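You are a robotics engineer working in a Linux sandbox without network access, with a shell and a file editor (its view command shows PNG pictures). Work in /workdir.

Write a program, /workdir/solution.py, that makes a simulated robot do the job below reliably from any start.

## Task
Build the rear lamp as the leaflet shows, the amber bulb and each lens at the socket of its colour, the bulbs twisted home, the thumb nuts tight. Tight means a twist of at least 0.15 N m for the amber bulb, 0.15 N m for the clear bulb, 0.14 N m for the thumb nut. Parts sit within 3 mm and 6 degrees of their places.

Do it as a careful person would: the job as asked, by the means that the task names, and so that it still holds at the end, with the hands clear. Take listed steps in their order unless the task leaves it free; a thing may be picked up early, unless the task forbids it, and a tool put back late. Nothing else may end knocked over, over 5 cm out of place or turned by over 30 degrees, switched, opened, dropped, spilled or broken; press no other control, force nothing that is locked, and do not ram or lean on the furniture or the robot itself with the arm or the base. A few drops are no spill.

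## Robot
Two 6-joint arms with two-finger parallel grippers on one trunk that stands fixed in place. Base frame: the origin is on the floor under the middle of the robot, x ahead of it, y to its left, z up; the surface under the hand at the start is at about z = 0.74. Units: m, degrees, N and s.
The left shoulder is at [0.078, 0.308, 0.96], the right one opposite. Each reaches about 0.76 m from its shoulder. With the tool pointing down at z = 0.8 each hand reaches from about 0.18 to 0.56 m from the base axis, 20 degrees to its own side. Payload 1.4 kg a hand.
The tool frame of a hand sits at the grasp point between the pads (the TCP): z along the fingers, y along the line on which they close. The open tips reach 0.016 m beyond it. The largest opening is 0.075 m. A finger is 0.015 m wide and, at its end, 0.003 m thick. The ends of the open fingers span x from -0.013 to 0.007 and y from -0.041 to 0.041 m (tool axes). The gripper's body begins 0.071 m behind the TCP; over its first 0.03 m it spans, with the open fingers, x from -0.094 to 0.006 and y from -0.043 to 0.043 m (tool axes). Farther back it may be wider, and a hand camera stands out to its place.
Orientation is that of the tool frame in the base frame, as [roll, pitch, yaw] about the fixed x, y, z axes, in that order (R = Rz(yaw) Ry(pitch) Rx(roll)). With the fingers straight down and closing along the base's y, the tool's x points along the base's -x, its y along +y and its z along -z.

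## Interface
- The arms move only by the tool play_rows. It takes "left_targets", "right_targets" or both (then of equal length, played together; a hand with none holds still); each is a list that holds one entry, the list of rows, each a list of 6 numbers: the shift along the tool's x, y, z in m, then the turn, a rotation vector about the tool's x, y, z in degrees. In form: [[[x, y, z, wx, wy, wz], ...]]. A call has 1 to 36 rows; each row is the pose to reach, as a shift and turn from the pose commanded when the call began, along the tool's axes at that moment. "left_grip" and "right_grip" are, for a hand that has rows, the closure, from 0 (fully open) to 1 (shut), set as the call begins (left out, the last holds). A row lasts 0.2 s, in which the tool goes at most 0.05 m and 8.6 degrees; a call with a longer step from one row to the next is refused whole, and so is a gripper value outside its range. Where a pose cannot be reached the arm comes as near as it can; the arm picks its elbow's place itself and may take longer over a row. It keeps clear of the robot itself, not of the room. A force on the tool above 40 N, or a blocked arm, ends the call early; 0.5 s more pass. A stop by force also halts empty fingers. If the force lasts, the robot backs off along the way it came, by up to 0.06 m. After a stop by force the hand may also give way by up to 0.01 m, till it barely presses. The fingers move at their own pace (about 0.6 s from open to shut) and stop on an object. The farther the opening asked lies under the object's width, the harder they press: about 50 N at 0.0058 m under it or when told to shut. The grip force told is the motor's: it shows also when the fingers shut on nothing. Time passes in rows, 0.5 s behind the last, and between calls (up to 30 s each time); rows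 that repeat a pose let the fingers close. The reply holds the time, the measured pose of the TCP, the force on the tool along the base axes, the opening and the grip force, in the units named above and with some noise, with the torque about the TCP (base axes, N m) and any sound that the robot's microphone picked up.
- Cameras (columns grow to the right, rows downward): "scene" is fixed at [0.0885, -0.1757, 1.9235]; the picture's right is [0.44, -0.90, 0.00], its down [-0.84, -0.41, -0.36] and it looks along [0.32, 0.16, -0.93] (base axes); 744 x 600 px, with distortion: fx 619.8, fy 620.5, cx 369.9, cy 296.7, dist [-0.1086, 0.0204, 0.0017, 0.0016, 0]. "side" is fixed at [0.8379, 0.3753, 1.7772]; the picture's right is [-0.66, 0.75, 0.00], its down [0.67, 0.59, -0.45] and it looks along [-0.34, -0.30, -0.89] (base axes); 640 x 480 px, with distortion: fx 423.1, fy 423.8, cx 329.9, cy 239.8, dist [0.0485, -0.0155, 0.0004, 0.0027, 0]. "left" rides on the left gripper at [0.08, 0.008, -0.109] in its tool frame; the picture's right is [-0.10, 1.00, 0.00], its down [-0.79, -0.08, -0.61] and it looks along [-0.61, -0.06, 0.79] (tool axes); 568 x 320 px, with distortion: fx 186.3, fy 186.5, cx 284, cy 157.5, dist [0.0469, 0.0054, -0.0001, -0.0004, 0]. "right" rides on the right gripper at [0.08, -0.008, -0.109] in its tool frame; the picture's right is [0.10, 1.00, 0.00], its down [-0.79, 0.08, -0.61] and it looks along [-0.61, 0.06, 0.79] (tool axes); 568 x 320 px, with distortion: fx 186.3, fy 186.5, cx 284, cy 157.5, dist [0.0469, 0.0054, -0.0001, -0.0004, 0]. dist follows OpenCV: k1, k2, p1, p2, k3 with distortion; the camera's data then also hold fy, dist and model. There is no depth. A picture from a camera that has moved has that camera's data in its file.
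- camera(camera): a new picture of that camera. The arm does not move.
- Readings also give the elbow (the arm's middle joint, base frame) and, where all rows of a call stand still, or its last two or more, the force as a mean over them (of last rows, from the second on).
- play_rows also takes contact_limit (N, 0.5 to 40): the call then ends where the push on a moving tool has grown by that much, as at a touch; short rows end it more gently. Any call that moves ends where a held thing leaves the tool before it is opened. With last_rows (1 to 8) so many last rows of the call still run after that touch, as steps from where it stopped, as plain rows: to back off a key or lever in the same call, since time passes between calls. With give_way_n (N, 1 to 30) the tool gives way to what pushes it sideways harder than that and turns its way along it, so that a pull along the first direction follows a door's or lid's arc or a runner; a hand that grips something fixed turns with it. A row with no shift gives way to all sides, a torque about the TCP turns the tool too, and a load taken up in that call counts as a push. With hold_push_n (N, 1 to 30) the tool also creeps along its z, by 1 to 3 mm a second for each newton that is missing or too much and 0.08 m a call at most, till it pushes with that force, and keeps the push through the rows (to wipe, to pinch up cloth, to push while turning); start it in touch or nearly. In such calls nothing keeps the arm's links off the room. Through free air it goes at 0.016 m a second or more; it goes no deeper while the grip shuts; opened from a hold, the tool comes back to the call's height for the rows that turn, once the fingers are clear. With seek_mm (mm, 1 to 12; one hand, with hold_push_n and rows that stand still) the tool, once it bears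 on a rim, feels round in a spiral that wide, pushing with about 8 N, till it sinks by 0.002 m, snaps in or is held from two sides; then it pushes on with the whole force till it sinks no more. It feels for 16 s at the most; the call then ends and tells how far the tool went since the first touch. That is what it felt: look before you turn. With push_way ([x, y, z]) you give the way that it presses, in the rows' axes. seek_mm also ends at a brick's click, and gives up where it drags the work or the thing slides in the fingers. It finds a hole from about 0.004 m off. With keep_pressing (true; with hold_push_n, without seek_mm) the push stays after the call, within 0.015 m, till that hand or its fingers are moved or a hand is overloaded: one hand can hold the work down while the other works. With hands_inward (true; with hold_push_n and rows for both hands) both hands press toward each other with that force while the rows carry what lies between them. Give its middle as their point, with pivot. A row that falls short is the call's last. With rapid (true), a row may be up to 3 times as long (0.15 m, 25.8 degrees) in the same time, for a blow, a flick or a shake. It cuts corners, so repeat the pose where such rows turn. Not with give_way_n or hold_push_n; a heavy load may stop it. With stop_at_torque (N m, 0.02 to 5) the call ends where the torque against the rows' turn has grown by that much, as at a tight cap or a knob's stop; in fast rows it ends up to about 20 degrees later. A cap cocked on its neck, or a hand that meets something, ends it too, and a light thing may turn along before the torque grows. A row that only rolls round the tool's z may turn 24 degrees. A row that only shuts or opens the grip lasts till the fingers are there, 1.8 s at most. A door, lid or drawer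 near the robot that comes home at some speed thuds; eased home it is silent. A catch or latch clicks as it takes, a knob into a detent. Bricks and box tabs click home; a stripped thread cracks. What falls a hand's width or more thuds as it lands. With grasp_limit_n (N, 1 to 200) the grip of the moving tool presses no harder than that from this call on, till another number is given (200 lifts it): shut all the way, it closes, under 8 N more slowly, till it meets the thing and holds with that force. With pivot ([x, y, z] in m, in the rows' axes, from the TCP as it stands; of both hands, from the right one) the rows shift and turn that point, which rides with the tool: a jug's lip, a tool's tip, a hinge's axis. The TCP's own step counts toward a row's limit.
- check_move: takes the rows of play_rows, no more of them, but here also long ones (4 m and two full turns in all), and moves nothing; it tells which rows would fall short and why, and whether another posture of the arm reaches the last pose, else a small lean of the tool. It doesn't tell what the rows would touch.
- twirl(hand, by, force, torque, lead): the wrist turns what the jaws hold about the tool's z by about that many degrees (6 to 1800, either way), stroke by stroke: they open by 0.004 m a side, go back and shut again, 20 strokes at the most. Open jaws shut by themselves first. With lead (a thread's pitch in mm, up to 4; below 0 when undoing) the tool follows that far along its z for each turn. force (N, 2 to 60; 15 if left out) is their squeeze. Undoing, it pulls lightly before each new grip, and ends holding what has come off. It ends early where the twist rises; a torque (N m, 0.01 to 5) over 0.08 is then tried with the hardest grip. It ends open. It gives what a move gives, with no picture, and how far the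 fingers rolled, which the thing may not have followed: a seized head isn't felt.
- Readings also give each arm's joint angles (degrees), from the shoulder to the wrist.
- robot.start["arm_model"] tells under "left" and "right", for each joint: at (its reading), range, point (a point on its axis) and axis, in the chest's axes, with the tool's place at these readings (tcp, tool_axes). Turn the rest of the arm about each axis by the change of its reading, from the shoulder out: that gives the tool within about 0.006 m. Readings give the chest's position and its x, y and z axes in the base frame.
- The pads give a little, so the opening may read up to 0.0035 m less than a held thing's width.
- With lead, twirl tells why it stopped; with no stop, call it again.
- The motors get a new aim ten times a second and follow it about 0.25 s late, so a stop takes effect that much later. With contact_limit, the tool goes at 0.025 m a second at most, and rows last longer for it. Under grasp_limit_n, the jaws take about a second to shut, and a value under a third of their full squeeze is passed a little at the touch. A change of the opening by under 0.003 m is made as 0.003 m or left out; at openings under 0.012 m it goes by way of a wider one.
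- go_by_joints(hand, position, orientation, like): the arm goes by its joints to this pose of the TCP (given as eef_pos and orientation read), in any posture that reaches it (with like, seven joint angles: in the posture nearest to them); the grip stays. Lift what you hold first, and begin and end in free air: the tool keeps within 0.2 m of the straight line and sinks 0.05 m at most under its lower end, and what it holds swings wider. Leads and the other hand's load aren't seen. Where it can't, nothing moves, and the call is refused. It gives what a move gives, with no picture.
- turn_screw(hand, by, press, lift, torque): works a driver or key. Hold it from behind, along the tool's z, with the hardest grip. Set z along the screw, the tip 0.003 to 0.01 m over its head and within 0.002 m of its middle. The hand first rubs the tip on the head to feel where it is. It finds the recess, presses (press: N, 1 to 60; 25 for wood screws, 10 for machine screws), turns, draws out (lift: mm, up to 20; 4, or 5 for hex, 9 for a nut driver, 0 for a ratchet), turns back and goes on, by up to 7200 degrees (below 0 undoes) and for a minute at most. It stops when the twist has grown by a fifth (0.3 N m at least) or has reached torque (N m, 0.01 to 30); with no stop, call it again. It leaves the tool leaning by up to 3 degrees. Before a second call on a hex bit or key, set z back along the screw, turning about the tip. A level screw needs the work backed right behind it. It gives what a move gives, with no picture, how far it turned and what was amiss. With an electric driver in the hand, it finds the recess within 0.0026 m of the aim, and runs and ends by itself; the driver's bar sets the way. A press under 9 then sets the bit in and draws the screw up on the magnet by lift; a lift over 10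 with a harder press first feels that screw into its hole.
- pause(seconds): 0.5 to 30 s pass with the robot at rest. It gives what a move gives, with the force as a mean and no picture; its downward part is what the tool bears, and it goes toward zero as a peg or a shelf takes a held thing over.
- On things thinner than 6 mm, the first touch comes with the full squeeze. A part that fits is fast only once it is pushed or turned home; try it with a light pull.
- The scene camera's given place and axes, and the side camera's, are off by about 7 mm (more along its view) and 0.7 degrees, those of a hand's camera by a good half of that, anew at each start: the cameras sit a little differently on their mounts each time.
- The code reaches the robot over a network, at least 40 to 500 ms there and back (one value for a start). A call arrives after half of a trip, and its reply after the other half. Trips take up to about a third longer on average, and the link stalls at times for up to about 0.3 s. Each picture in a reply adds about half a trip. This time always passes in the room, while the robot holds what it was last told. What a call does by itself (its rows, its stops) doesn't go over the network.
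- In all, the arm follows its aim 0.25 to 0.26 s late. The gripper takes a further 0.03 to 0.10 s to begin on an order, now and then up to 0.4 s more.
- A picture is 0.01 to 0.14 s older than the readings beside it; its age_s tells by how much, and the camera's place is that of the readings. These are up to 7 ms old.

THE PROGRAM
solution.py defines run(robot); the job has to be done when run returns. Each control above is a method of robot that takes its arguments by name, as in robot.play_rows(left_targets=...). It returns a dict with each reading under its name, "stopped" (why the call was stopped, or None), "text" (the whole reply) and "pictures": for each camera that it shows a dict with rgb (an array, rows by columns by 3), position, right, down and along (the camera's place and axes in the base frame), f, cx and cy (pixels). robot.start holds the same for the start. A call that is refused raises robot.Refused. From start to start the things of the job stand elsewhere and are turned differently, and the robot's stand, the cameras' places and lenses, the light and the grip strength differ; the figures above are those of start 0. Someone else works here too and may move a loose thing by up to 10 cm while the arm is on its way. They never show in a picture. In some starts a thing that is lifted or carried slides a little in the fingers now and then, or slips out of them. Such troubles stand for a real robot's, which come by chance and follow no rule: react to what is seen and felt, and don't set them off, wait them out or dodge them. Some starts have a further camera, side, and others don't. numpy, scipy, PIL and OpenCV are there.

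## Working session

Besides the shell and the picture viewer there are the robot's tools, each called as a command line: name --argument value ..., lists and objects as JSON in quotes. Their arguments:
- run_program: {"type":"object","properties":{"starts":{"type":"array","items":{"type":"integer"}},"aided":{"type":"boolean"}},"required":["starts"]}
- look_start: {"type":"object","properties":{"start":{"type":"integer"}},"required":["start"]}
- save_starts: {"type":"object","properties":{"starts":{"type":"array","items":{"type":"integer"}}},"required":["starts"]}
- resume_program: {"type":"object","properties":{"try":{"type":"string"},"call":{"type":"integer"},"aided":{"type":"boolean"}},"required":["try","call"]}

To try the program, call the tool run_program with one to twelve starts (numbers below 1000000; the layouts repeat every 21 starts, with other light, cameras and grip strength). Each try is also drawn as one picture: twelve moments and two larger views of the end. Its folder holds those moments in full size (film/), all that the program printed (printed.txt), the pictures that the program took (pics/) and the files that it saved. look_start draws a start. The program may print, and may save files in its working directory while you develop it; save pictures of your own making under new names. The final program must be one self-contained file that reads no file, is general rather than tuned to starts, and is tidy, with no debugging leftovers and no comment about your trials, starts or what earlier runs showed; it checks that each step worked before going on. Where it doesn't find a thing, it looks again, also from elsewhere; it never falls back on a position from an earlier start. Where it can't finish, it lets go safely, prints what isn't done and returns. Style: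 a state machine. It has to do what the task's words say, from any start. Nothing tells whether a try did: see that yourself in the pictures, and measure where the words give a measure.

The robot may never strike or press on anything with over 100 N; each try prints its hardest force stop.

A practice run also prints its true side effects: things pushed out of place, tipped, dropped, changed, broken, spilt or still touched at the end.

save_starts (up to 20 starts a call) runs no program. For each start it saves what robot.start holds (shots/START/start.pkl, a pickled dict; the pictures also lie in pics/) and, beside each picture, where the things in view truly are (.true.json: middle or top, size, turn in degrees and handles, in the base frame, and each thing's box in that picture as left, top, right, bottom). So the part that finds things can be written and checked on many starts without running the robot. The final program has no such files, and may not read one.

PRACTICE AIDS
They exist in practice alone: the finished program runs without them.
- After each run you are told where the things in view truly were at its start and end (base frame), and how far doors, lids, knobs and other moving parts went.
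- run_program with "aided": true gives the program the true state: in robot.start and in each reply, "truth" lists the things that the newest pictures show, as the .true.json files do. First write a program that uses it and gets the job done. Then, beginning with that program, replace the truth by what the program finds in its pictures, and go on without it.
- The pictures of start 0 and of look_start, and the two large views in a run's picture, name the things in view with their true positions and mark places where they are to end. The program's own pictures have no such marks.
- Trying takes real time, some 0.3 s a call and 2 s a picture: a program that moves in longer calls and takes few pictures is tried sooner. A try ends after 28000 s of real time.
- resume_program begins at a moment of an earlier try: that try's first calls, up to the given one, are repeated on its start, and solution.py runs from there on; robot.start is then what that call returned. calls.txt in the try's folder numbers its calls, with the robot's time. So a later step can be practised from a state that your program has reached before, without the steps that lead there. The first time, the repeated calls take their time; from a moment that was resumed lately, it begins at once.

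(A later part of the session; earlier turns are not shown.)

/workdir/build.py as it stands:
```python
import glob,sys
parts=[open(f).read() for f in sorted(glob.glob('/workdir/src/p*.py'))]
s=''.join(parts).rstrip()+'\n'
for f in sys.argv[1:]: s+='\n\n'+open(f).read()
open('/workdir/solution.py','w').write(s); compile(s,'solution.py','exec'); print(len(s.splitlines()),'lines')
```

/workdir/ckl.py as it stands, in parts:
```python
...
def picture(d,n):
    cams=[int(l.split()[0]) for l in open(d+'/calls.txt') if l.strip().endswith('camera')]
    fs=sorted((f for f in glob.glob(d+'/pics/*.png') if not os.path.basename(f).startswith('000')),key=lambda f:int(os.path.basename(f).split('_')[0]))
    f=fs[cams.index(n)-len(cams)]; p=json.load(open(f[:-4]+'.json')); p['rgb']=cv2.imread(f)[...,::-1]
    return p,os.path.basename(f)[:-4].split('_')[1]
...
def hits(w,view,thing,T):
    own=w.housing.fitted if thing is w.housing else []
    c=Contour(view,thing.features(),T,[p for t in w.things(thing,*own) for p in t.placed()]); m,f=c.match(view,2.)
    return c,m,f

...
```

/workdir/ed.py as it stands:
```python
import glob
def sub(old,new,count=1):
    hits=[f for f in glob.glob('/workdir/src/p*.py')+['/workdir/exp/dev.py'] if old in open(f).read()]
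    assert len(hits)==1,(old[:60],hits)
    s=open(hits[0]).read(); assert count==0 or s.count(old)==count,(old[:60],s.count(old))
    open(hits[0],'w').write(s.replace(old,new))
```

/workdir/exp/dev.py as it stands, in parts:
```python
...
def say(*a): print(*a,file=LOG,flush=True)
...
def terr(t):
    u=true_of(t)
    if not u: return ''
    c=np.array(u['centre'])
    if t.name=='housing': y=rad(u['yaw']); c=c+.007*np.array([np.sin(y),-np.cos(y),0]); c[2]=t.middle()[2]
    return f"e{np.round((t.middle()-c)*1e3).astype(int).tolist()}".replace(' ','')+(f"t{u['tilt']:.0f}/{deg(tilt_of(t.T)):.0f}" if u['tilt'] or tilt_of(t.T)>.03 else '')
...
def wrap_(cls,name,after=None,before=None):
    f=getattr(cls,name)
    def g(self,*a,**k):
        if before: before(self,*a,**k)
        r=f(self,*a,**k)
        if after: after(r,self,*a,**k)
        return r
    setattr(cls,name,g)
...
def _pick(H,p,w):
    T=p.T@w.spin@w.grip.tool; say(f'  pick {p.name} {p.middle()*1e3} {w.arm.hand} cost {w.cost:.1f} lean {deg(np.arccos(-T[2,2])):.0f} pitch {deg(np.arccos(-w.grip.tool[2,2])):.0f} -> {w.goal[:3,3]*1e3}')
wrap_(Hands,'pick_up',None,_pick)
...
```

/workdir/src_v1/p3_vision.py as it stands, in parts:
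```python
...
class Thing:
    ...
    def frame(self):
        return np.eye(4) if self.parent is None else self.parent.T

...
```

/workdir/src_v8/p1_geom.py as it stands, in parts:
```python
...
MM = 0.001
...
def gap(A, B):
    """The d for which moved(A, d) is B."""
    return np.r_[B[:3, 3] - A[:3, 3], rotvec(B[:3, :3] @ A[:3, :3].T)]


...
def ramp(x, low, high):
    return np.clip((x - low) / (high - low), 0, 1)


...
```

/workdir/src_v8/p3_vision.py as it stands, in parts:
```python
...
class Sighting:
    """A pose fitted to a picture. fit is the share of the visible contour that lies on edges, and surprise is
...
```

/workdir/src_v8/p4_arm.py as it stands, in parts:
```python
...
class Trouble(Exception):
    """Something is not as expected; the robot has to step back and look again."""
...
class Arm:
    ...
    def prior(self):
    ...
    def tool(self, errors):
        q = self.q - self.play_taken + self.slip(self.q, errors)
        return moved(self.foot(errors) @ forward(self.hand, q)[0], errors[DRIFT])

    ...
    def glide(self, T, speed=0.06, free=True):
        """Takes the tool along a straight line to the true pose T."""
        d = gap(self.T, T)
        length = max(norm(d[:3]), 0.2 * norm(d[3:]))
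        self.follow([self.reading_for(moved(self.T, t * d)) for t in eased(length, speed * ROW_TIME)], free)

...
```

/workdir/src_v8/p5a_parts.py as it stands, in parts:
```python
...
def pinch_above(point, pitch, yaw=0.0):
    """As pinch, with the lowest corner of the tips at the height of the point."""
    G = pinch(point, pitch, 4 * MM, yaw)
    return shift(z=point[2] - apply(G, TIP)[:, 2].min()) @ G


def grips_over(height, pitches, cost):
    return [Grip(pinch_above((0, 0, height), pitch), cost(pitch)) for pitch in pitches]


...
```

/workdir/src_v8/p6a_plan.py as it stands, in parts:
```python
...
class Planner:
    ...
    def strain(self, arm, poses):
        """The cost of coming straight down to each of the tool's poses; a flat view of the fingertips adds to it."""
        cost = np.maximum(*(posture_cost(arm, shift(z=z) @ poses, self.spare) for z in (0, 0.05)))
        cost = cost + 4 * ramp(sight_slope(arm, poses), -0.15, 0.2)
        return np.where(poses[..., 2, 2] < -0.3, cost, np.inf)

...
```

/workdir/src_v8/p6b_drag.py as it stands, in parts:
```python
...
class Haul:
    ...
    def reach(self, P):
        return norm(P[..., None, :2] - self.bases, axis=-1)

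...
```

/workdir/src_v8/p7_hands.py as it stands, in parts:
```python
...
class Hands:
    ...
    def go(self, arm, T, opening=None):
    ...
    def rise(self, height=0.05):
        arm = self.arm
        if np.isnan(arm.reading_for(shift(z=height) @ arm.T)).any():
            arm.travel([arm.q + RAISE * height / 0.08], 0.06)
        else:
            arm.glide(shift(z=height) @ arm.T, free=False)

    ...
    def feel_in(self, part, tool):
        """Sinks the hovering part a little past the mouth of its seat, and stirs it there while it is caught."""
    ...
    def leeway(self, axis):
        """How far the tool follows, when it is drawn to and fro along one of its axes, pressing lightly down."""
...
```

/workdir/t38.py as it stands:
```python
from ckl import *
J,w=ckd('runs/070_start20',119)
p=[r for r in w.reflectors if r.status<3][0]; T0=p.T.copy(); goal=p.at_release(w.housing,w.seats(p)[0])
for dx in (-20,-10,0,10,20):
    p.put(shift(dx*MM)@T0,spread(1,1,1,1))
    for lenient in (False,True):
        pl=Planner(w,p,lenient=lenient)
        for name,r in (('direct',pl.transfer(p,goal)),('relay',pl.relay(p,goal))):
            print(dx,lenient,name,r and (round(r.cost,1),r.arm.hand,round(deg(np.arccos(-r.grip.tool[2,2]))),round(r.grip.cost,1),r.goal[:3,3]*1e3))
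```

View /workdir/v/m.jpg

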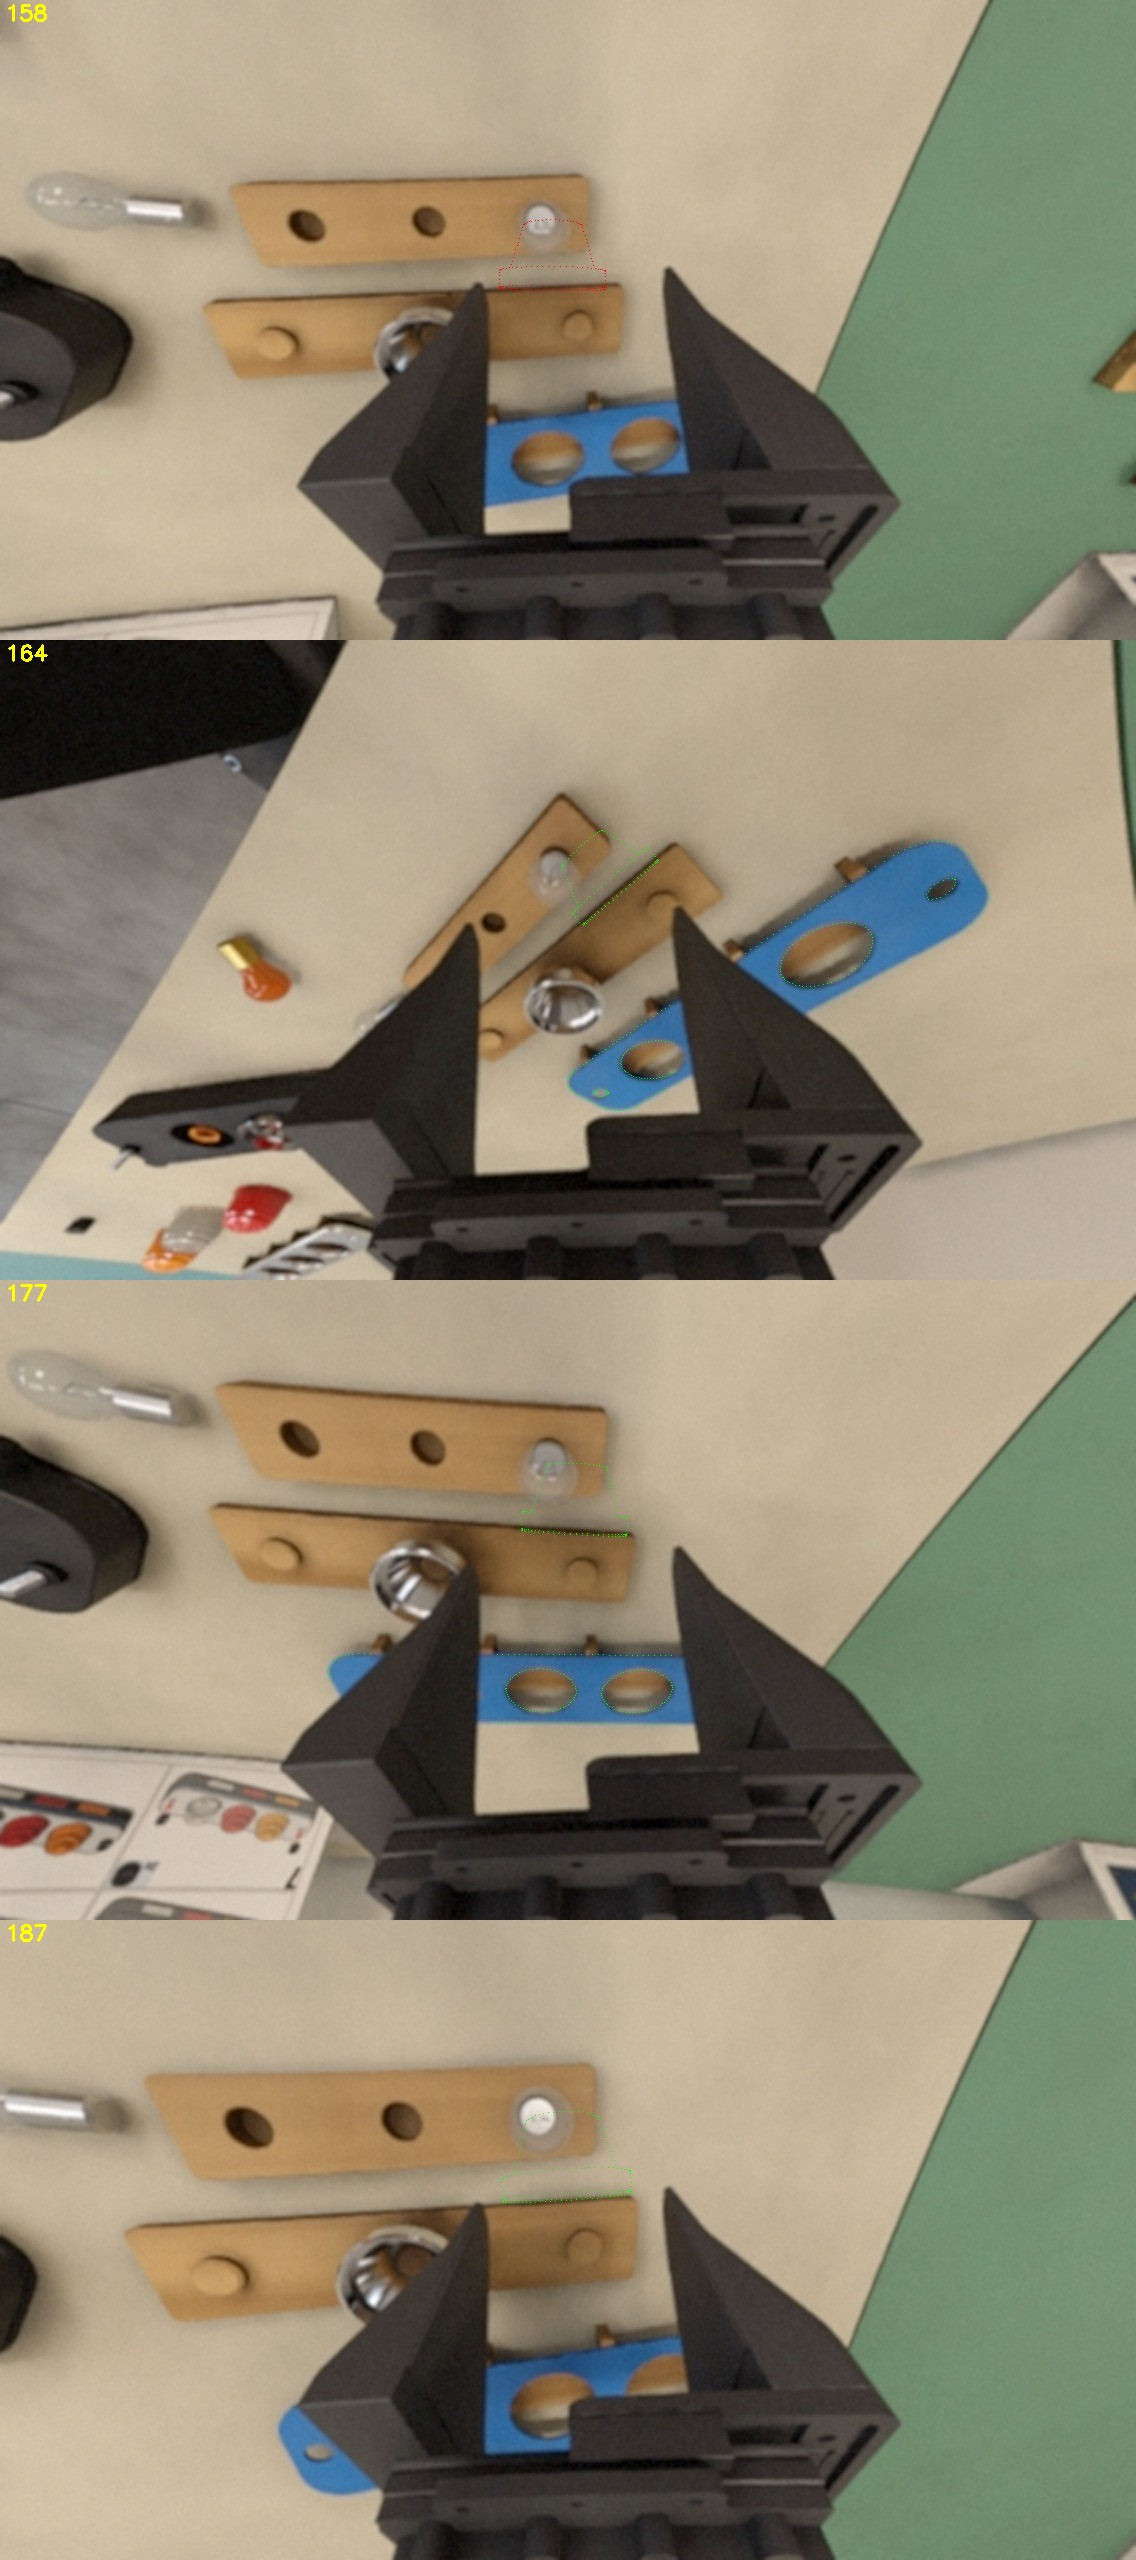

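```bash
cd /workdir; cat > e_2.py <<'EOF'
from ed import sub
sub('''# A way to hold a part: the tool's pose in the part's frame.
Grip = collections.namedtuple("Grip", "tool cost")
''','''# A way to hold a part: the tool's pose in the part's frame. A grip by a thin wall only serves to move it nearer.
Grip = collections.namedtuple("Grip", "tool cost by_wall", defaults=[False])
WALL_OPENING, WALL_WIDTHS = 42 * MM, (2 * MM, 12 * MM)
''')
sub('''    # The last grips are higher and flatter, for when it stands at the end of an arm's reach.
    usual_grips = (grips_over(21.5 * MM, range(-45, 61, 5), lambda p: (p / 30) ** 2)
                   + grips_over(25 * MM, range(59, 64), lambda p: 4.5))
''','''    # Flat grips reach past its middle, lest it squirt away. At the end of an arm's reach it is taken by its wall.
    usual_grips = [Grip(pinch_above((5 * MM * ramp(p, 38, 60), 0, 21.5 * MM), p), (p / 30) ** 2) for p in range(-45, 61, 5)]
    usual_grips += [Grip(pinch_above(np.array([-short, side, 25]) * MM, p), 4 + short / 4, True)
                    for p, short in ((54, 3), (57, 5), (60, 7), (61.5, 9), (63, 11)) for side in (22, -22)]
''')
sub('''        self.cost = self.strain.min(-1)

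    def work_out''','''        self.strain[:, [at_seat and grip.by_wall for grip in part.grips]] = np.inf
        self.cost = self.strain.min(-1)

    def work_out''')
sub('''        self.go(arm, tool(0.05), way.opening)
''','''        opening, (least, most) = (WALL_OPENING, WALL_WIDTHS) if way.grip.by_wall else (way.opening, part.widths)
        self.go(arm, tool(0.05), opening)
''')
sub('''        if not part.widths[0] < arm.width < part.widths[1]:
            part.fallen = True
''','''        if not least < arm.width < most:
            part.fallen = True
''')
sub('''{Reflector: self.hook_in, Nut: self.thread_on}''','''{Reflector: self.hook_in, Bulb: self.plug_in, Nut: self.thread_on}''')
sub('''            if enter(part, tool):
''','''            if enter(part, tool) or not self.withdraw(part):
''')
sub('''            self.rise(part.hover - part.mouth + 8 * MM)
        raise Trouble(f"the {part.name} does not go in")
''','''        raise Trouble(f"the {part.name} does not go in")

    def withdraw(self, part):
        """Lifts the held part off its seat, and tells whether it came free. If the housing hangs on it, it is
        lowered again."""
        arm, low, height = self.arm, self.arm.T, part.hover - part.mouth + 10 * MM
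        self.rise(height)
        stuck = arm.force[2] < -4.5 and gap(low, arm.T)[2] < height - 8 * MM
        if stuck:
            arm.glide(low, 0.03, free=False)
        return not stuck
''')
sub('''    def thread_on(self, nut, tool):''','''    def plug_in(self, bulb, tool):
        """Where along its length a bulb is held is not sure. So it is also in if it stays a little high, but is
        held from all sides."""
        return self.feel_in(bulb, tool) or gap(tool(bulb.mouth), self.arm.T)[2] < -4 * MM and self.is_caught()

    def thread_on(self, nut, tool):''')
sub('''            if all(self.leeway(axis) < 3.7 * MM for axis in (1, 0)):
                return -2 * MM < gap(probe, arm.T)[2] < 9 * MM
        return False
''','''            if self.is_caught():
                return -2 * MM < gap(probe, arm.T)[2] < 9 * MM
        return False

    def is_caught(self):
        return all(self.leeway(axis) < 3.7 * MM for axis in (1, 0))
''')
sub('''    """A pose fitted to a picture. fit is the share of the visible contour that lies on edges, and surprise is
    the square of how far the pose lies from the expected one, in standard deviations."""

    def __init__(self, T, information=None, fit=0.0, length=0.0, surprise=0.0):
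        self.T, self.information, self.fit, self.length, self.surprise = T, information, fit, length, surprise
''','''    """A pose fitted to a picture. fit is the share of the visible contour that lies on edges, worst_fit that share
    for the edges of its worst direction, and surprise the square of how far the pose lies from the expected one,
    in standard deviations."""

    def __init__(self, T, information=None, fit=0.0, worst_fit=0.0, length=0.0, surprise=0.0):
        self.T, self.information, self.length, self.surprise = T, information, length, surprise
        self.fit, self.worst_fit = fit, worst_fit
''')
sub('''    fit = contour.weight[found & (np.abs(miss - J @ x) < contour.tolerance)].sum() / length
    return Sighting(T, information, fit, length, gap(T0, T) @ prior[:6, :6] @ gap(T0, T))
''','''    hits = contour.weight * (found & (np.abs(miss - J @ x) < contour.tolerance))
    facing = np.cos(np.arctan2(*contour.normal.T) - np.arange(12)[:, None] * np.pi / 12) ** 4
    worst_fit = (facing @ hits / (facing @ contour.weight + 1e-9)).min()
    return Sighting(T, information, hits.sum() / length, worst_fit, length, gap(T0, T) @ prior[:6, :6] @ gap(T0, T))
''')
sub('''+f"/{e[0].length:.0f}{terr(t)}")''','''+f"/{e[0].length:.0f}w{e[0].worst_fit*10:.0f}{terr(t)}")''')
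EOF
python3 e_2.py; cat >> exp/dev.py <<'EOF'
wrap_(Hands,'withdraw',lambda r,H,p:say('  withdraw',r,H.arm.force))
EOF
sed -i "s/pitch {deg(np.arccos(-w.grip.tool\[2,2\])):.0f} ->/pitch {deg(np.arccos(-w.grip.tool[2,2])):.0f}{' WALL'*w.grip.by_wall} ->/" exp/dev.py; python3 build.py exp/dev.py; sed -i 's/for dx in (-20,-10,0,10,20)/for dx in (-40,-30,-20,-10,0,5,10,15,20)/; s/for lenient in (False,True)/for lenient in (False,)/; s/round(r.grip.cost,1)/r.grip.by_wall/' t38.py; python3 t38.py | grep -v "direct None"; cat ckl.py
```

```text
2894 lines
import pickle,sys,types,glob
src=''.join(open(f).read() for f in sorted(glob.glob('/workdir/src/p*.py')))
sol=types.ModuleType('sol'); sys.modules['sol']=sol; exec(compile(src,'src','exec'),sol.__dict__); globals().update({k:v for k,v in sol.__dict__.items() if k[0]!='_'})
np.set_printoptions(precision=1,suppress=True,linewidth=200)
def ck(run,n):
    J,s,_=pickle.load(open(glob.glob(f'/workdir/runs/{run:03d}_*')[0]+f'/ck_{n}.pkl','rb')); return J,J.world

import json,re,os
def rdir(run,start): return glob.glob(f'/workdir/runs/{run:03d}_start{start}')[0]
def cks(d): return sorted(int(re.search(r'ck_(\d+)',f).group(1)) for f in glob.glob(d+'/ck_*.pkl'))
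def ckd(d,n):
    J,s,_=pickle.load(open(f'{d}/ck_{n}.pkl','rb')); upgrade(J); return J,J.world
class FakeRobot:
    def __init__(s,pic,hand): s.pic,s.hand=pic,hand
    def camera(s,camera): return {'pictures':{camera:s.pic}}
def picture(d,n):
    cams=[int(l.split()[0]) for l in open(d+'/calls.txt') if l.strip().endswith('camera')]
    fs=sorted((f for f in glob.glob(d+'/pics/*.png') if not os.path.basename(f).startswith('000')),key=lambda f:int(os.path.basename(f).split('_')[0]))
    f=fs[cams.index(n)-len(cams)]; p=json.load(open(f[:-4]+'.json')); p['rgb']=cv2.imread(f)[...,::-1]
    return p,os.path.basename(f)[:-4].split('_')[1]
def replay(d,n,k=None,width=None):
    """world at the checkpoint k (default: the last one before n), with picture n"""
    J,w=ckd(d,k if k is not None else max(c for c in cks(d) if c<n)); p,hand=picture(d,n); arm=w.arms[HANDS.index(hand)]
    arm.robot=FakeRobot(p,hand); arm.set_joints(inverse(hand,View(p).told@inv(arm.mount)))
    if width: arm.width=width
    return J,w,arm,w.picture(arm)
def draw(view,sets,k=3,crop=None):
    im=cv2.resize((255*(view.rgb[...,::-1]/255.)**0.75).astype(np.uint8),None,fx=k,fy=k,interpolation=cv2.INTER_CUBIC)
    for pts,col in sets:
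        for u in pts: cv2.circle(im,tuple(np.round((u+0.5)*k-0.5).astype(int)),1,col,-1)
    return im if crop is None else im[crop[1]*k:crop[3]*k,crop[0]*k:crop[2]*k]
def hits(w,view,thing,T):
    own=w.housing.fitted if thing is w.housing else []
    c=Contour(view,thing.features(),T,[p for t in w.things(thing,*own) for p in t.placed()]); m,f=c.match(view,2.)
    return c,m,f

_d=open('/workdir/exp/dev.py').read(); exec(_d[_d.index('def upgrade'):_d.index('def load(')])Traceback (most recent call last):
  File "/workdir/t38.py", line 1, in <module>
    from ckl import *
  File "/workdir/ckl.py", line 3, in <module>
    sol=types.ModuleType('sol'); sys.modules['sol']=sol; exec(compile(src,'src','exec'),sol.__dict__); globals().update({k:v for k,v in sol.__dict__.items() if k[0]!='_'})
                                                         ~~~~^^^^^^^^^^^^^^^^^^^^^^^^^^^^^^^^^^^^^^^^
  File "src", line 1299, in <module>
  File "src", line 1306, in Reflector
  File "src", line 1113, in capsized_grips
ValueError: too many values to unpack (expected 2)
```

```bash
cd /workdir && wc -l src/*.py && grep -n "grips_over\|capsized_grips" src/*.py
```

```text
   170 src/p1_geom.py
   214 src/p2_shapes.py
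   336 src/p3_vision.py
   277 src/p4_arm.py
    72 src/p4b_survey.py
   392 src/p5a_parts.py
   252 src/p5b_world.py
   230 src/p6a_plan.py
    99 src/p6b_drag.py
   434 src/p7_hands.py
   272 src/p8_job.py
  2748 total
src/p5a_parts.py:37:def grips_over(height, pitches, cost):
src/p5a_parts.py:41:def capsized_grips(shape, height):
src/p5a_parts.py:44:    return [Grip(flip @ tool, cost) for tool, cost in grips_over(height, range(-55, 56, 5), lambda p: 1 + (p / 40) ** 2)]
src/p5a_parts.py:237:    rescue_grips = capsized_grips(REFLECTOR, 2 * MM)
src/p5a_parts.py:295:    usual_grips = grips_over(11 * MM, range(-20, 56, 5), lambda p: (p / 30) ** 2)
src/p5a_parts.py:296:    rescue_grips = capsized_grips(LENS["red"], 29 * MM)
src/p5a_parts.py:315:    usual_grips = grips_over(4 * MM, range(-10, 56, 5), lambda p: min((p / 18) ** 2, 8))
src/p5a_parts.py:316:    rescue_grips = grips_over(4 * MM, range(60, 91, 5), lambda p: 8) + capsized_grips(NUT, 3 * MM)
```

```bash
cd /workdir && cat src/p5a_parts.py
```

```text
# ---------------------------------------------------------------- the things of the job

class Status(enum.IntEnum):
    LOST = 0        # its place is unknown
    SPOTTED = 1     # found by its colour and plan
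    KNOWN = 2       # its outline was fitted in a picture from nearby
    SEATED = 3      # in the lamp
    DONE = 4        # in the lamp, and checked or turned home


def turns(count, span=2 * np.pi):
    return [rot_z(a) for a in np.arange(count) * span / count]


ALL_ROUND = np.array([pose(R) for R in turns(36)])
END_FOR_END = np.array([pose(R) for R in turns(2)])
SEAT_TOLERANCE = 3.5 * MM

# A way to hold a part: the tool's pose in the part's frame. A grip by a thin wall only serves to move it nearer.
Grip = collections.namedtuple("Grip", "tool cost by_wall", defaults=[False])
WALL_OPENING, WALL_WIDTHS = 42 * MM, (2 * MM, 12 * MM)
# A way in which a part may lie, with its covariance; the unusual ones must fit better by their handicap.
Stance = collections.namedtuple("Stance", "T cov handicap")


def pinch(point, pitch, depth, yaw=0.0):
    """The tool, leant by pitch degrees, with a point between its pads and depth short of their tips."""
    return pose(pointing_down(yaw, rad(pitch), yaw), point) @ shift(z=depth - FINGER[0, 0])


def pinch_above(point, pitch, yaw=0.0):
    """As pinch, with the lowest corner of the tips at the height of the point."""
    G = pinch(point, pitch, 4 * MM, yaw)
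    return shift(z=point[2] - apply(G, TIP)[:, 2].min()) @ G


def grips_over(height, pitches, cost):
    return [Grip(pinch_above((0, 0, height), pitch), cost(pitch)) for pitch in pitches]


def capsized_grips(shape, height):
    """Grips on a part that lies upside down, with the tips at a height over what it lies on."""
    flip = pose(rot_y(np.pi), UP * shape.z[-1])
    return [Grip(flip @ tool, cost) for tool, cost in grips_over(height, range(-55, 56, 5), lambda p: 1 + (p / 40) ** 2)]


class Item(Thing):
    """A thing that is looked for on the bench, by its stuff and by its section at a height."""
    stuff, section, raised, least_fit, size_doubt, fallen = "other", 0.0, 0.0, 0.55, 1e-4, False
    headings = turns(45, np.pi)
    doubt = spread(5, 0.3, 0.1, 2)

    def __init__(self, belief, name, shape, extras=()):
        super().__init__(belief, name, shape, extras)
        self.status = Status.LOST

    def resting(self, R, x, y, floor=0.0):
        """Its pose with the axes R, its middle over x, y and its lowest point at the height floor."""
        p = (x, y, 0) - R @ self.shape.centre
        return pose(R, (p[0], p[1], BENCH + floor - (self.shape.cloud @ R[2]).min()))

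    def spot(self, overview, world):
        poses = [self.resting(R, 0, 0, self.raised) for R in self.headings]
        return overview.find(self.stuff, self.shape, poses, self.raised + self.section)

    def stances(self, world):
        return [Stance(self.T, spread(30, 0.1, 0.1, 8), 0.15)]

    def read(self, view):
        """Takes from a picture, to which its outline was fitted, what the outline does not tell."""


class Leaflet(Item):
    """A sheet that leans back from its foot."""
    SLOPE = pose(rot_y(rad(-59)))

    def __init__(self, belief):
        super().__init__(belief, "leaflet", LEAFLET_FOOT, [(LEAFLET_SHEET, self.SLOPE @ shift(LEAFLET_SHEET.half[0]))])

    def spot(self, overview, world):
        across, up = np.linspace(-0.2, 0.2, 9), (0.008, 0.04, 0.1, 0.17, 0.25)
        sheet = apply(self.SLOPE, [(s, y, 0) for s in up for y in across])
        beside = apply(self.SLOPE, [(s, y, 0) for s in up[:4] for y in (-0.225, 0.225)])
        before = np.array([(-0.01, y, 0) for y in across])
        front, right, left = world.edges
        best, reach = np.array([front + 0.45, (right + left) / 2, 0]), np.array([0.25, 0.45, rad(24)])
        for counts in ((37, 61, 13), (11, 11, 9)):
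            places = best + reach * np.stack(np.meshgrid(*[np.linspace(-1, 1, n) for n in counts]), -1).reshape(-1, 3)
            inside, *outside = (overview.mean(self.stuff, P, places) for P in (sheet, beside, before))
            scores = inside - np.mean(outside, 0)
            best, reach = places[scores.argmax()], reach * 3 / counts
        return scores.max(), on_bench(*best)


class Block(Item):
    stuff, section = "wood", 6 * MM


class Rest(Item):
    """The rack that a plate lies on at the start."""

    def __init__(self, belief, plate):
        super().__init__(belief, f"rest of the {plate.name}", REST_SPINE,
                         [(REST_BAR, shift(x)) for x in (-0.115, -0.037, 0.037, 0.115)])
        self.status = Status.KNOWN
        self.lay_under(plate)

    def lay_under(self, plate):
        self.put(shift(z=-plate.raised) @ plate.T, spread(0.1, 0.1, 0.01, 0.01))


class Housing(Item):
    stuff, section = "black", 20 * MM

    def __init__(self, belief):
        glands = [(GLAND, spin @ shift(0.108, 0.047, 0.004)) for spin in END_FOR_END]
        super().__init__(belief, "housing", HOUSING,
                         glands + [(SOCKET, shift(x)) for x in SOCKETS] + [(STUD, shift(x)) for x in STUDS])
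        self.sockets, self.fitted = {}, []

    @property
    def least_fit(self):
        """Plates and lenses have play in their seats, so the outline of the whole fits less well."""
        return 0.45 if any(isinstance(part, Plate) for part in self.fitted) else 0.55

    def features(self):
        plates = [part for part in self.fitted if isinstance(part, Plate)]
        fitted = [(part.shape, part.local) for part in self.fitted if part not in plates[:-1]]
        if plates:
            return [(SEALED.get(shape, shape), offset) for shape, offset in self.pieces()[:1] + fitted]
        return self.pieces() + [(FITTED.get(shape, shape), offset) for shape, offset in fitted]

    def spot(self, overview, world):
        top = next((plate for plate in (world.bezel, world.seal) if plate.parent is self), None)
        if top is None:
            score, T = super().spot(overview, world)
        else:
            poses = [on_bench(0, 0, heading(R[:, 0]), top.seat) for R in self.headings]
            score, T = overview.find(top.stuff, top.shape, poses, top.seat + top.section)
            T = shift(z=-top.seat) @ T
        return score, T @ END_FOR_END[int(T[:3, 0] @ self.T[:3, 0] < 0)]

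    def is_under(self, part):
        return (np.abs(apply(inv(self.T), part.middle())[:2]) < self.shape.half).all()

    def read(self, view):
        """Tells the colour of each socket, if the picture shows all three."""
        rings = [apply(self.T, circle(9.3 * MM, 26.5 * MM, 0, x)[:, :3]) for x in SOCKETS]
        if not self.sockets and all(view.shows(ring).mean() > 0.7 for ring in rings):
            pixels = [np.round(view.project(ring[view.shows(ring)])).astype(int) for ring in rings]
            r, g, b = np.log([view.rgb[u[:, 1], u[:, 0]].mean(0) + 4 for u in pixels]).T
            clear = np.argmin(r - b)
            red, amber = sorted({0, 1, 2} - {clear}, key=lambda i: g[i] - b[i])
            self.sockets = {"amber": SOCKETS[amber], "red": SOCKETS[red], "clear": SOCKETS[clear]}


class Part(Item):
    """A loose part of the lamp. Heights are those of its foot over the bench, when it is over its seat: it hovers
    for a last look, is caught at the mouth if it is off, which is felt for at the probes, and is aimed down to aim.
    presses are points to rub it in by. One that is tippy or may have fallen can lie in more ways."""
    headings, spins = turns(1), ALL_ROUND
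    tippy, side_tilt, steady_tilt = False, 90, 20
    rescue_grips, swivel, details = [], 2, []
    presses, rub, most_nudges, catch = (), 0.0, 0, 2.5 * MM
    in_hand, in_seat = spread(1.2, 0.8, 1.5, 1.5), spread(0.8, 0.6, 1, 0.1)
    seat_x, most_turn, turned, pressed = 0.0, 0, 0.0, False
    nudges, fumbles, moves, missed_at = 0, 0, 0, ()

    @property
    def grips(self):
        return self.usual_grips + (self.rescue_grips if self.fallen or self.is_toppled() else [])

    def features(self):
        return self.pieces() + [(shape, np.eye(4)) for shape in self.details]

    def may_be_rubbed(self):
        return self.nudges < self.most_nudges

    def over_seat(self, housing, height, x=None):
        return housing.T @ shift(self.seat_x if x is None else x, 0, height)

    def at_release(self, housing, x=None):
        return self.over_seat(housing, max(self.seat, self.aim) + 3 * MM, x)

    def upright(self, x, y, floor=0.0):
        return self.resting(np.eye(3), x, y, floor)

    def on_side(self, x, y, count, floor=0.0, least_tilt=0):
        return [self.resting(R @ rot_y(rad(max(self.side_tilt, least_tilt))), x, y, floor) for R in turns(count)]

    def is_toppled(self):
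        return tilt_of(self.T) > rad(45)

    def righted(self, T):
        """The nearest pose on the bench from which it can be let go into its usual stance."""
        back = rot(unit(np.cross(T[:3, 2], UP)) * max(tilt_of(T) - rad(self.steady_tilt), 0))
        return self.resting(back @ T[:3, :3], *apply(T, self.shape.centre)[:2])

    def stance(self, T, cov, handicap):
        carry = lever(T[:3, 3] - apply(T, self.shape.centre))
        return Stance(T, carry @ cov @ carry.T, handicap)

    def stances(self, world):
        x, y, _ = self.middle()
        floors = world.floors(self)
        found = [self.stance(self.upright(x, y, floor), spread(7, 0.3, 0.2, 0.1), 0.03) for floor in floors]
        if world.may_lean(self):
            found.append(self.stance(self.upright(x, y, floors[-1]), spread(7, 5, 9, 0.1), 0.1))
        for floor in floors if self.fallen or self.tippy else ():
            found += [self.stance(T, spread(7, 1, 3, 12), 0.05) for T in self.on_side(x, y, 12, floor)]
            found.append(self.stance(self.resting(rot_y(np.pi), x, y, floor), spread(7, 0.3, 0.2, 0.1), 0.05))
        return found

    def stances_at_seats(self, world):
        """In each seat nearby, and caught on its way in."""
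        found = []
        for x in world.seats(self):
            seat = self.over_seat(world.housing, self.seat, x)
            if norm(seat[:2, 3] - self.middle()[:2]) < 0.04:
                lean = min(15, deg(8 * MM / self.shape.radius))
                found += [Stance(seat, self.in_seat, 0.0), self.stance(shift(z=0.01) @ seat, spread(4, 7, lean, 1), 0.1)]
        return found

    def set_downs(self, x, y):
        """Upright; a toppled part, which one grip may not turn so far, also atilt or on its side."""
        sides = self.on_side(x, y, 8, least_tilt=90 * (tilt_of(self.T) > rad(135))) if self.is_toppled() else []
        return [self.upright(x, y)] + [self.righted(T) for T in sides] + sides


class Reflector(Part):
    stuff, section, details, least_fit = "chrome", 26 * MM, [REFLECTOR_WALL], 0.48
    tippy, side_tilt, steady_tilt = True, 62.5, 12
    # Flat grips reach past its middle, lest it squirt away. At the end of an arm's reach it is taken by its wall.
    usual_grips = [Grip(pinch_above((5 * MM * ramp(p, 38, 60), 0, 21.5 * MM), p), (p / 30) ** 2) for p in range(-45, 61, 5)]
    usual_grips += [Grip(pinch_above(np.array([-short, side, 25]) * MM, p), 4 + short / 4, True)
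                    for p, short in ((54, 3), (57, 5), (60, 7), (61.5, 9), (63, 11)) for side in (22, -22)]
    rescue_grips = capsized_grips(REFLECTOR, 2 * MM)
    widths, opening, release, force = (46 * MM, 57 * MM), 68 * MM, 63 * MM, 50
    seat, hover, mouth, aim = 8 * MM, 40 * MM, 26.5 * MM, 7 * MM

    def __init__(self, belief):
        super().__init__(belief, "reflector", REFLECTOR)

    def spot(self, overview, world):
        """Upright it shows as a ring, and on its side as a blot."""
        score, T = overview.find("metal", Lathe([(20, 0), (20, 32)]), [self.upright(0, 0)], 20 * MM)
        return max(super().spot(overview, world), (0.7 * score, T), key=lambda option: option[0])


class Bulb(Part):
    side_tilt, steady_tilt, size_doubt = 82, 90, 0.05
    usual_grips = [Grip(pinch((0, 0, GLOBE), p, 6 * MM), (p / 50) ** 2) for p in range(-130, 131, 5)]
    widths, opening, release, force = (20 * MM, 28 * MM), 40 * MM, 36 * MM, 30
    seat, hover, mouth, aim = 13 * MM, 36 * MM, 26.5 * MM, 10 * MM
    in_hand, probes = spread(1.2, 0.8, 1.2, 4), (19.5 * MM, 14.5 * MM)
    easy_turn, most_turn, turn_opening = 40, 260, 38 * MM

    def __init__(self, belief, colour):
        super().__init__(belief, f"{colour} bulb", BULB[colour])
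        self.colour, self.details = colour, BULB_CAP[colour]
        self.stuff = "amber" if colour == "amber" else "grey"

    def spot(self, overview, world):
        found = [overview.find(self.stuff, self.shape, self.on_side(0, 0, 24), 11 * MM)]
        holes = world.bulb_holes()
        if len(holes):
            found.append(overview.find(self.stuff, self.shape, [self.upright(0, 0, 4 * MM)], 4 * MM + GLOBE,
                                       lambda P: norm(P[..., None, :2] - holes, axis=-1).min(-1) < 7 * MM))
        return max(found, key=lambda option: option[0])

    def stances(self, world):
        x, y, _ = self.middle()
        found = [self.stance(T, spread(6, 0.4, 0.7, 12), 0.03)
                 for floor in world.floors(self) for T in self.on_side(x, y, 12, floor)]
        return found + [self.stance(self.upright(*hole, 4 * MM), spread(2.5, 1, 2, 0.1), 0.0)
                        for hole in world.bulb_holes() if norm(hole - (x, y)) < 0.035]

    def stances_at_seats(self, world):
        """Also fallen over in a reflector."""
        fallen = pose(rot_y(rad(44)), (12 * MM, 0, 43 * MM)) @ pose(p=-self.shape.centre)
        sockets = [world.housing.T @ shift(x) for x in SOCKETS]
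        return super().stances_at_seats(world) + [
            self.stance(T @ pose(R) @ fallen, spread(2, 1.5, 4, 12), 0.0)
            for T in sockets if norm(T[:2, 3] - self.middle()[:2]) < 0.04 for R in turns(12)]

    def set_downs(self, x, y):
        return self.on_side(x, y, 8)

    def turn_grip(self, pitch, yaw):
        return pinch((0, 0, self.seat + GLOBE), pitch, 6.5 * MM, yaw)


class Lens(Part):
    section, side_tilt, steady_tilt = 18 * MM, 104, 75
    usual_grips = grips_over(11 * MM, range(-20, 56, 5), lambda p: (p / 30) ** 2)
    rescue_grips = capsized_grips(LENS["red"], 29 * MM)
    widths, opening, release, force = (50 * MM, 68 * MM), 73 * MM, 67 * MM, 25
    seat, hover, mouth, aim = 32 * MM, 52 * MM, 40 * MM, 30 * MM
    presses, rub, most_nudges, probes = [(0, 0, 38 * MM)], 6 * MM, 3, (33 * MM,)

    def __init__(self, belief, colour):
        super().__init__(belief, f"{colour} lens", LENS[colour])
        self.colour = self.stuff = colour

    def set_downs(self, x, y):
        """It does not stay on its side, so a toppled one is set on edge, to be folded down towards x, y."""
        if not self.is_toppled():
            return [self.upright(x, y)]
        on_edge = [shift(*T[:2, 2] * 0.025) @ self.righted(T) for T in self.on_side(x, y, 12)]
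        return on_edge + self.on_side(x, y, 4, least_tilt=179)


class Nut(Part):
    stuff, section, size_doubt, swivel = "black", 9 * MM, 0.03, 0.5
    usual_grips = grips_over(4 * MM, range(-10, 56, 5), lambda p: min((p / 18) ** 2, 8))
    rescue_grips = grips_over(4 * MM, range(60, 91, 5), lambda p: 8) + capsized_grips(NUT, 3 * MM)
    widths, opening, release, force = (15 * MM, 22 * MM), 36 * MM, 30 * MM, 30
    seat, hover, mouth, aim = 48 * MM, 58 * MM, 49 * MM, 44 * MM
    in_hand = spread(1.5, 0.4, 0.7, 0.7)
    easy_turn, most_turn, turn_opening = 1800, 3400, 32 * MM

    def __init__(self, belief):
        super().__init__(belief, "thumb nut", NUT)

    def read(self, view):
        """Upside down it has much the same outline, but shows its thread, dark or as shiny brass."""
        rings = [self.middle() + circle(r * MM, 7 * MM, 0)[:, :3] for r in (1.2, 5.6)]
        if self.fallen and abs(self.T[2, 2]) > 0.9 and view.shows(rings[1]).all():
            hole, face = (np.median([sample(c, view.project(ring)) for c in cv2.split(view.lab)], 1) for ring in rings)
            if norm(face - hole) < 1.5 if self.is_toppled() else norm(face - hole) > 2.8:
                self.put(self.T @ pose(rot_y(np.pi), 2 * self.shape.centre), spread(1, 0.3, 0.2, 0.1))

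    def turn_grip(self, pitch, yaw):
        return pinch_above((0, 0, self.seat + (3 - min(self.turned / 360, 4.5)) * MM), pitch, yaw)


class Plate(Part):
    """Is held by the web between two holes, and drops the last of its way, as the fingers cannot follow."""
    headings, spins, raised = Item.headings, END_FOR_END, 17 * MM
    in_hand, in_seat = spread(1.5, 1, 1.5, 1.5), spread(0.8, 0.4, 0.08, 0.3)
    rub, most_nudges = 10 * MM, 16

    @staticmethod
    def web_grips(thickness, under, cost=0):
        """The tips reach so far under the plate, and the fingers cross it midway on the web."""
        grips, depth = [], under + thickness / 2
        edges = np.vstack([np.linspace(TIP[0], TIP[1], 40), np.linspace(TIP[0], (FINGER_FRONT, 0, -0.01), 40),
                           np.linspace(TIP[1], (FINGER[3, 1], 0, FINGER[3, 0]), 40)])
        for pitch, yaw in itertools.product(range(-30, 61, 3), (np.pi / 2, -np.pi / 2)):
            G = pinch_above((PITCH / 2 * MM, 0, -under), pitch, yaw)
            P = apply(G, edges)
            across = P[np.abs(P[:, 2] - P[:, 2].min() - depth) < 0.5 * MM, 1]
            grips.append(Grip(shift(y=-(across.min() + across.max()) / 2) @ G, cost + (pitch / 30) ** 2))
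        return grips

    def stances(self, world):
        x, y, _ = self.middle()
        R = rot_z(heading(self.T[:3, 0]))
        level, leaning = [self.resting(R, x, y, self.raised)], [self.T]
        if self.fallen:
            level.append(self.resting(R, x, y))
            leaning += [self.resting(R @ rot((rad(roll), 0, 0)), x, y, floor)
                        for roll, floor in ((0, 0.008), (0, 0.04), (-25, 0), (25, 0))]
        return ([Stance(T, spread(25, 0.3, 0.2, 8), 0.1) for T in level]
                + [Stance(T, spread(15, 10, 5, 8), 0.15) for T in leaning])

    def set_downs(self, x, y):
        return []


class Seal(Plate):
    stuff, section = "blue", 1 * MM
    usual_grips, rescue_grips = Plate.web_grips(SEAL.height, 6 * MM), Plate.web_grips(SEAL.height, -0.8 * MM, 2)
    widths, opening, release, force = (14 * MM, 29 * MM), 36 * MM, 27 * MM, 25
    seat, hover, mouth, aim = 30 * MM, 66 * MM, 49 * MM, 47 * MM
    presses, probes = [(x * MM, 0, SEAL.height) for x in (-PITCH / 2, PITCH / 2)], (47 * MM,)

    def __init__(self, belief):
        super().__init__(belief, "seal", SEAL)


class Bezel(Plate):
    stuff, section = "grey", 4 * MM
    usual_grips, rescue_grips = Plate.web_grips(BEZEL.height, 6 * MM), Plate.web_grips(BEZEL.height, -0.8 * MM, 2)
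    widths, opening, release, force = (10 * MM, 25 * MM), 30 * MM, 20 * MM, 40
    seat, hover, mouth, aim = 36 * MM, 80 * MM, 70 * MM, 65 * MM
    presses, probes = [(x * MM, 0, BEZEL.height) for x in (-118, 118)], (65 * MM,)

    def __init__(self, belief):
        super().__init__(belief, "bezel", BEZEL)
```

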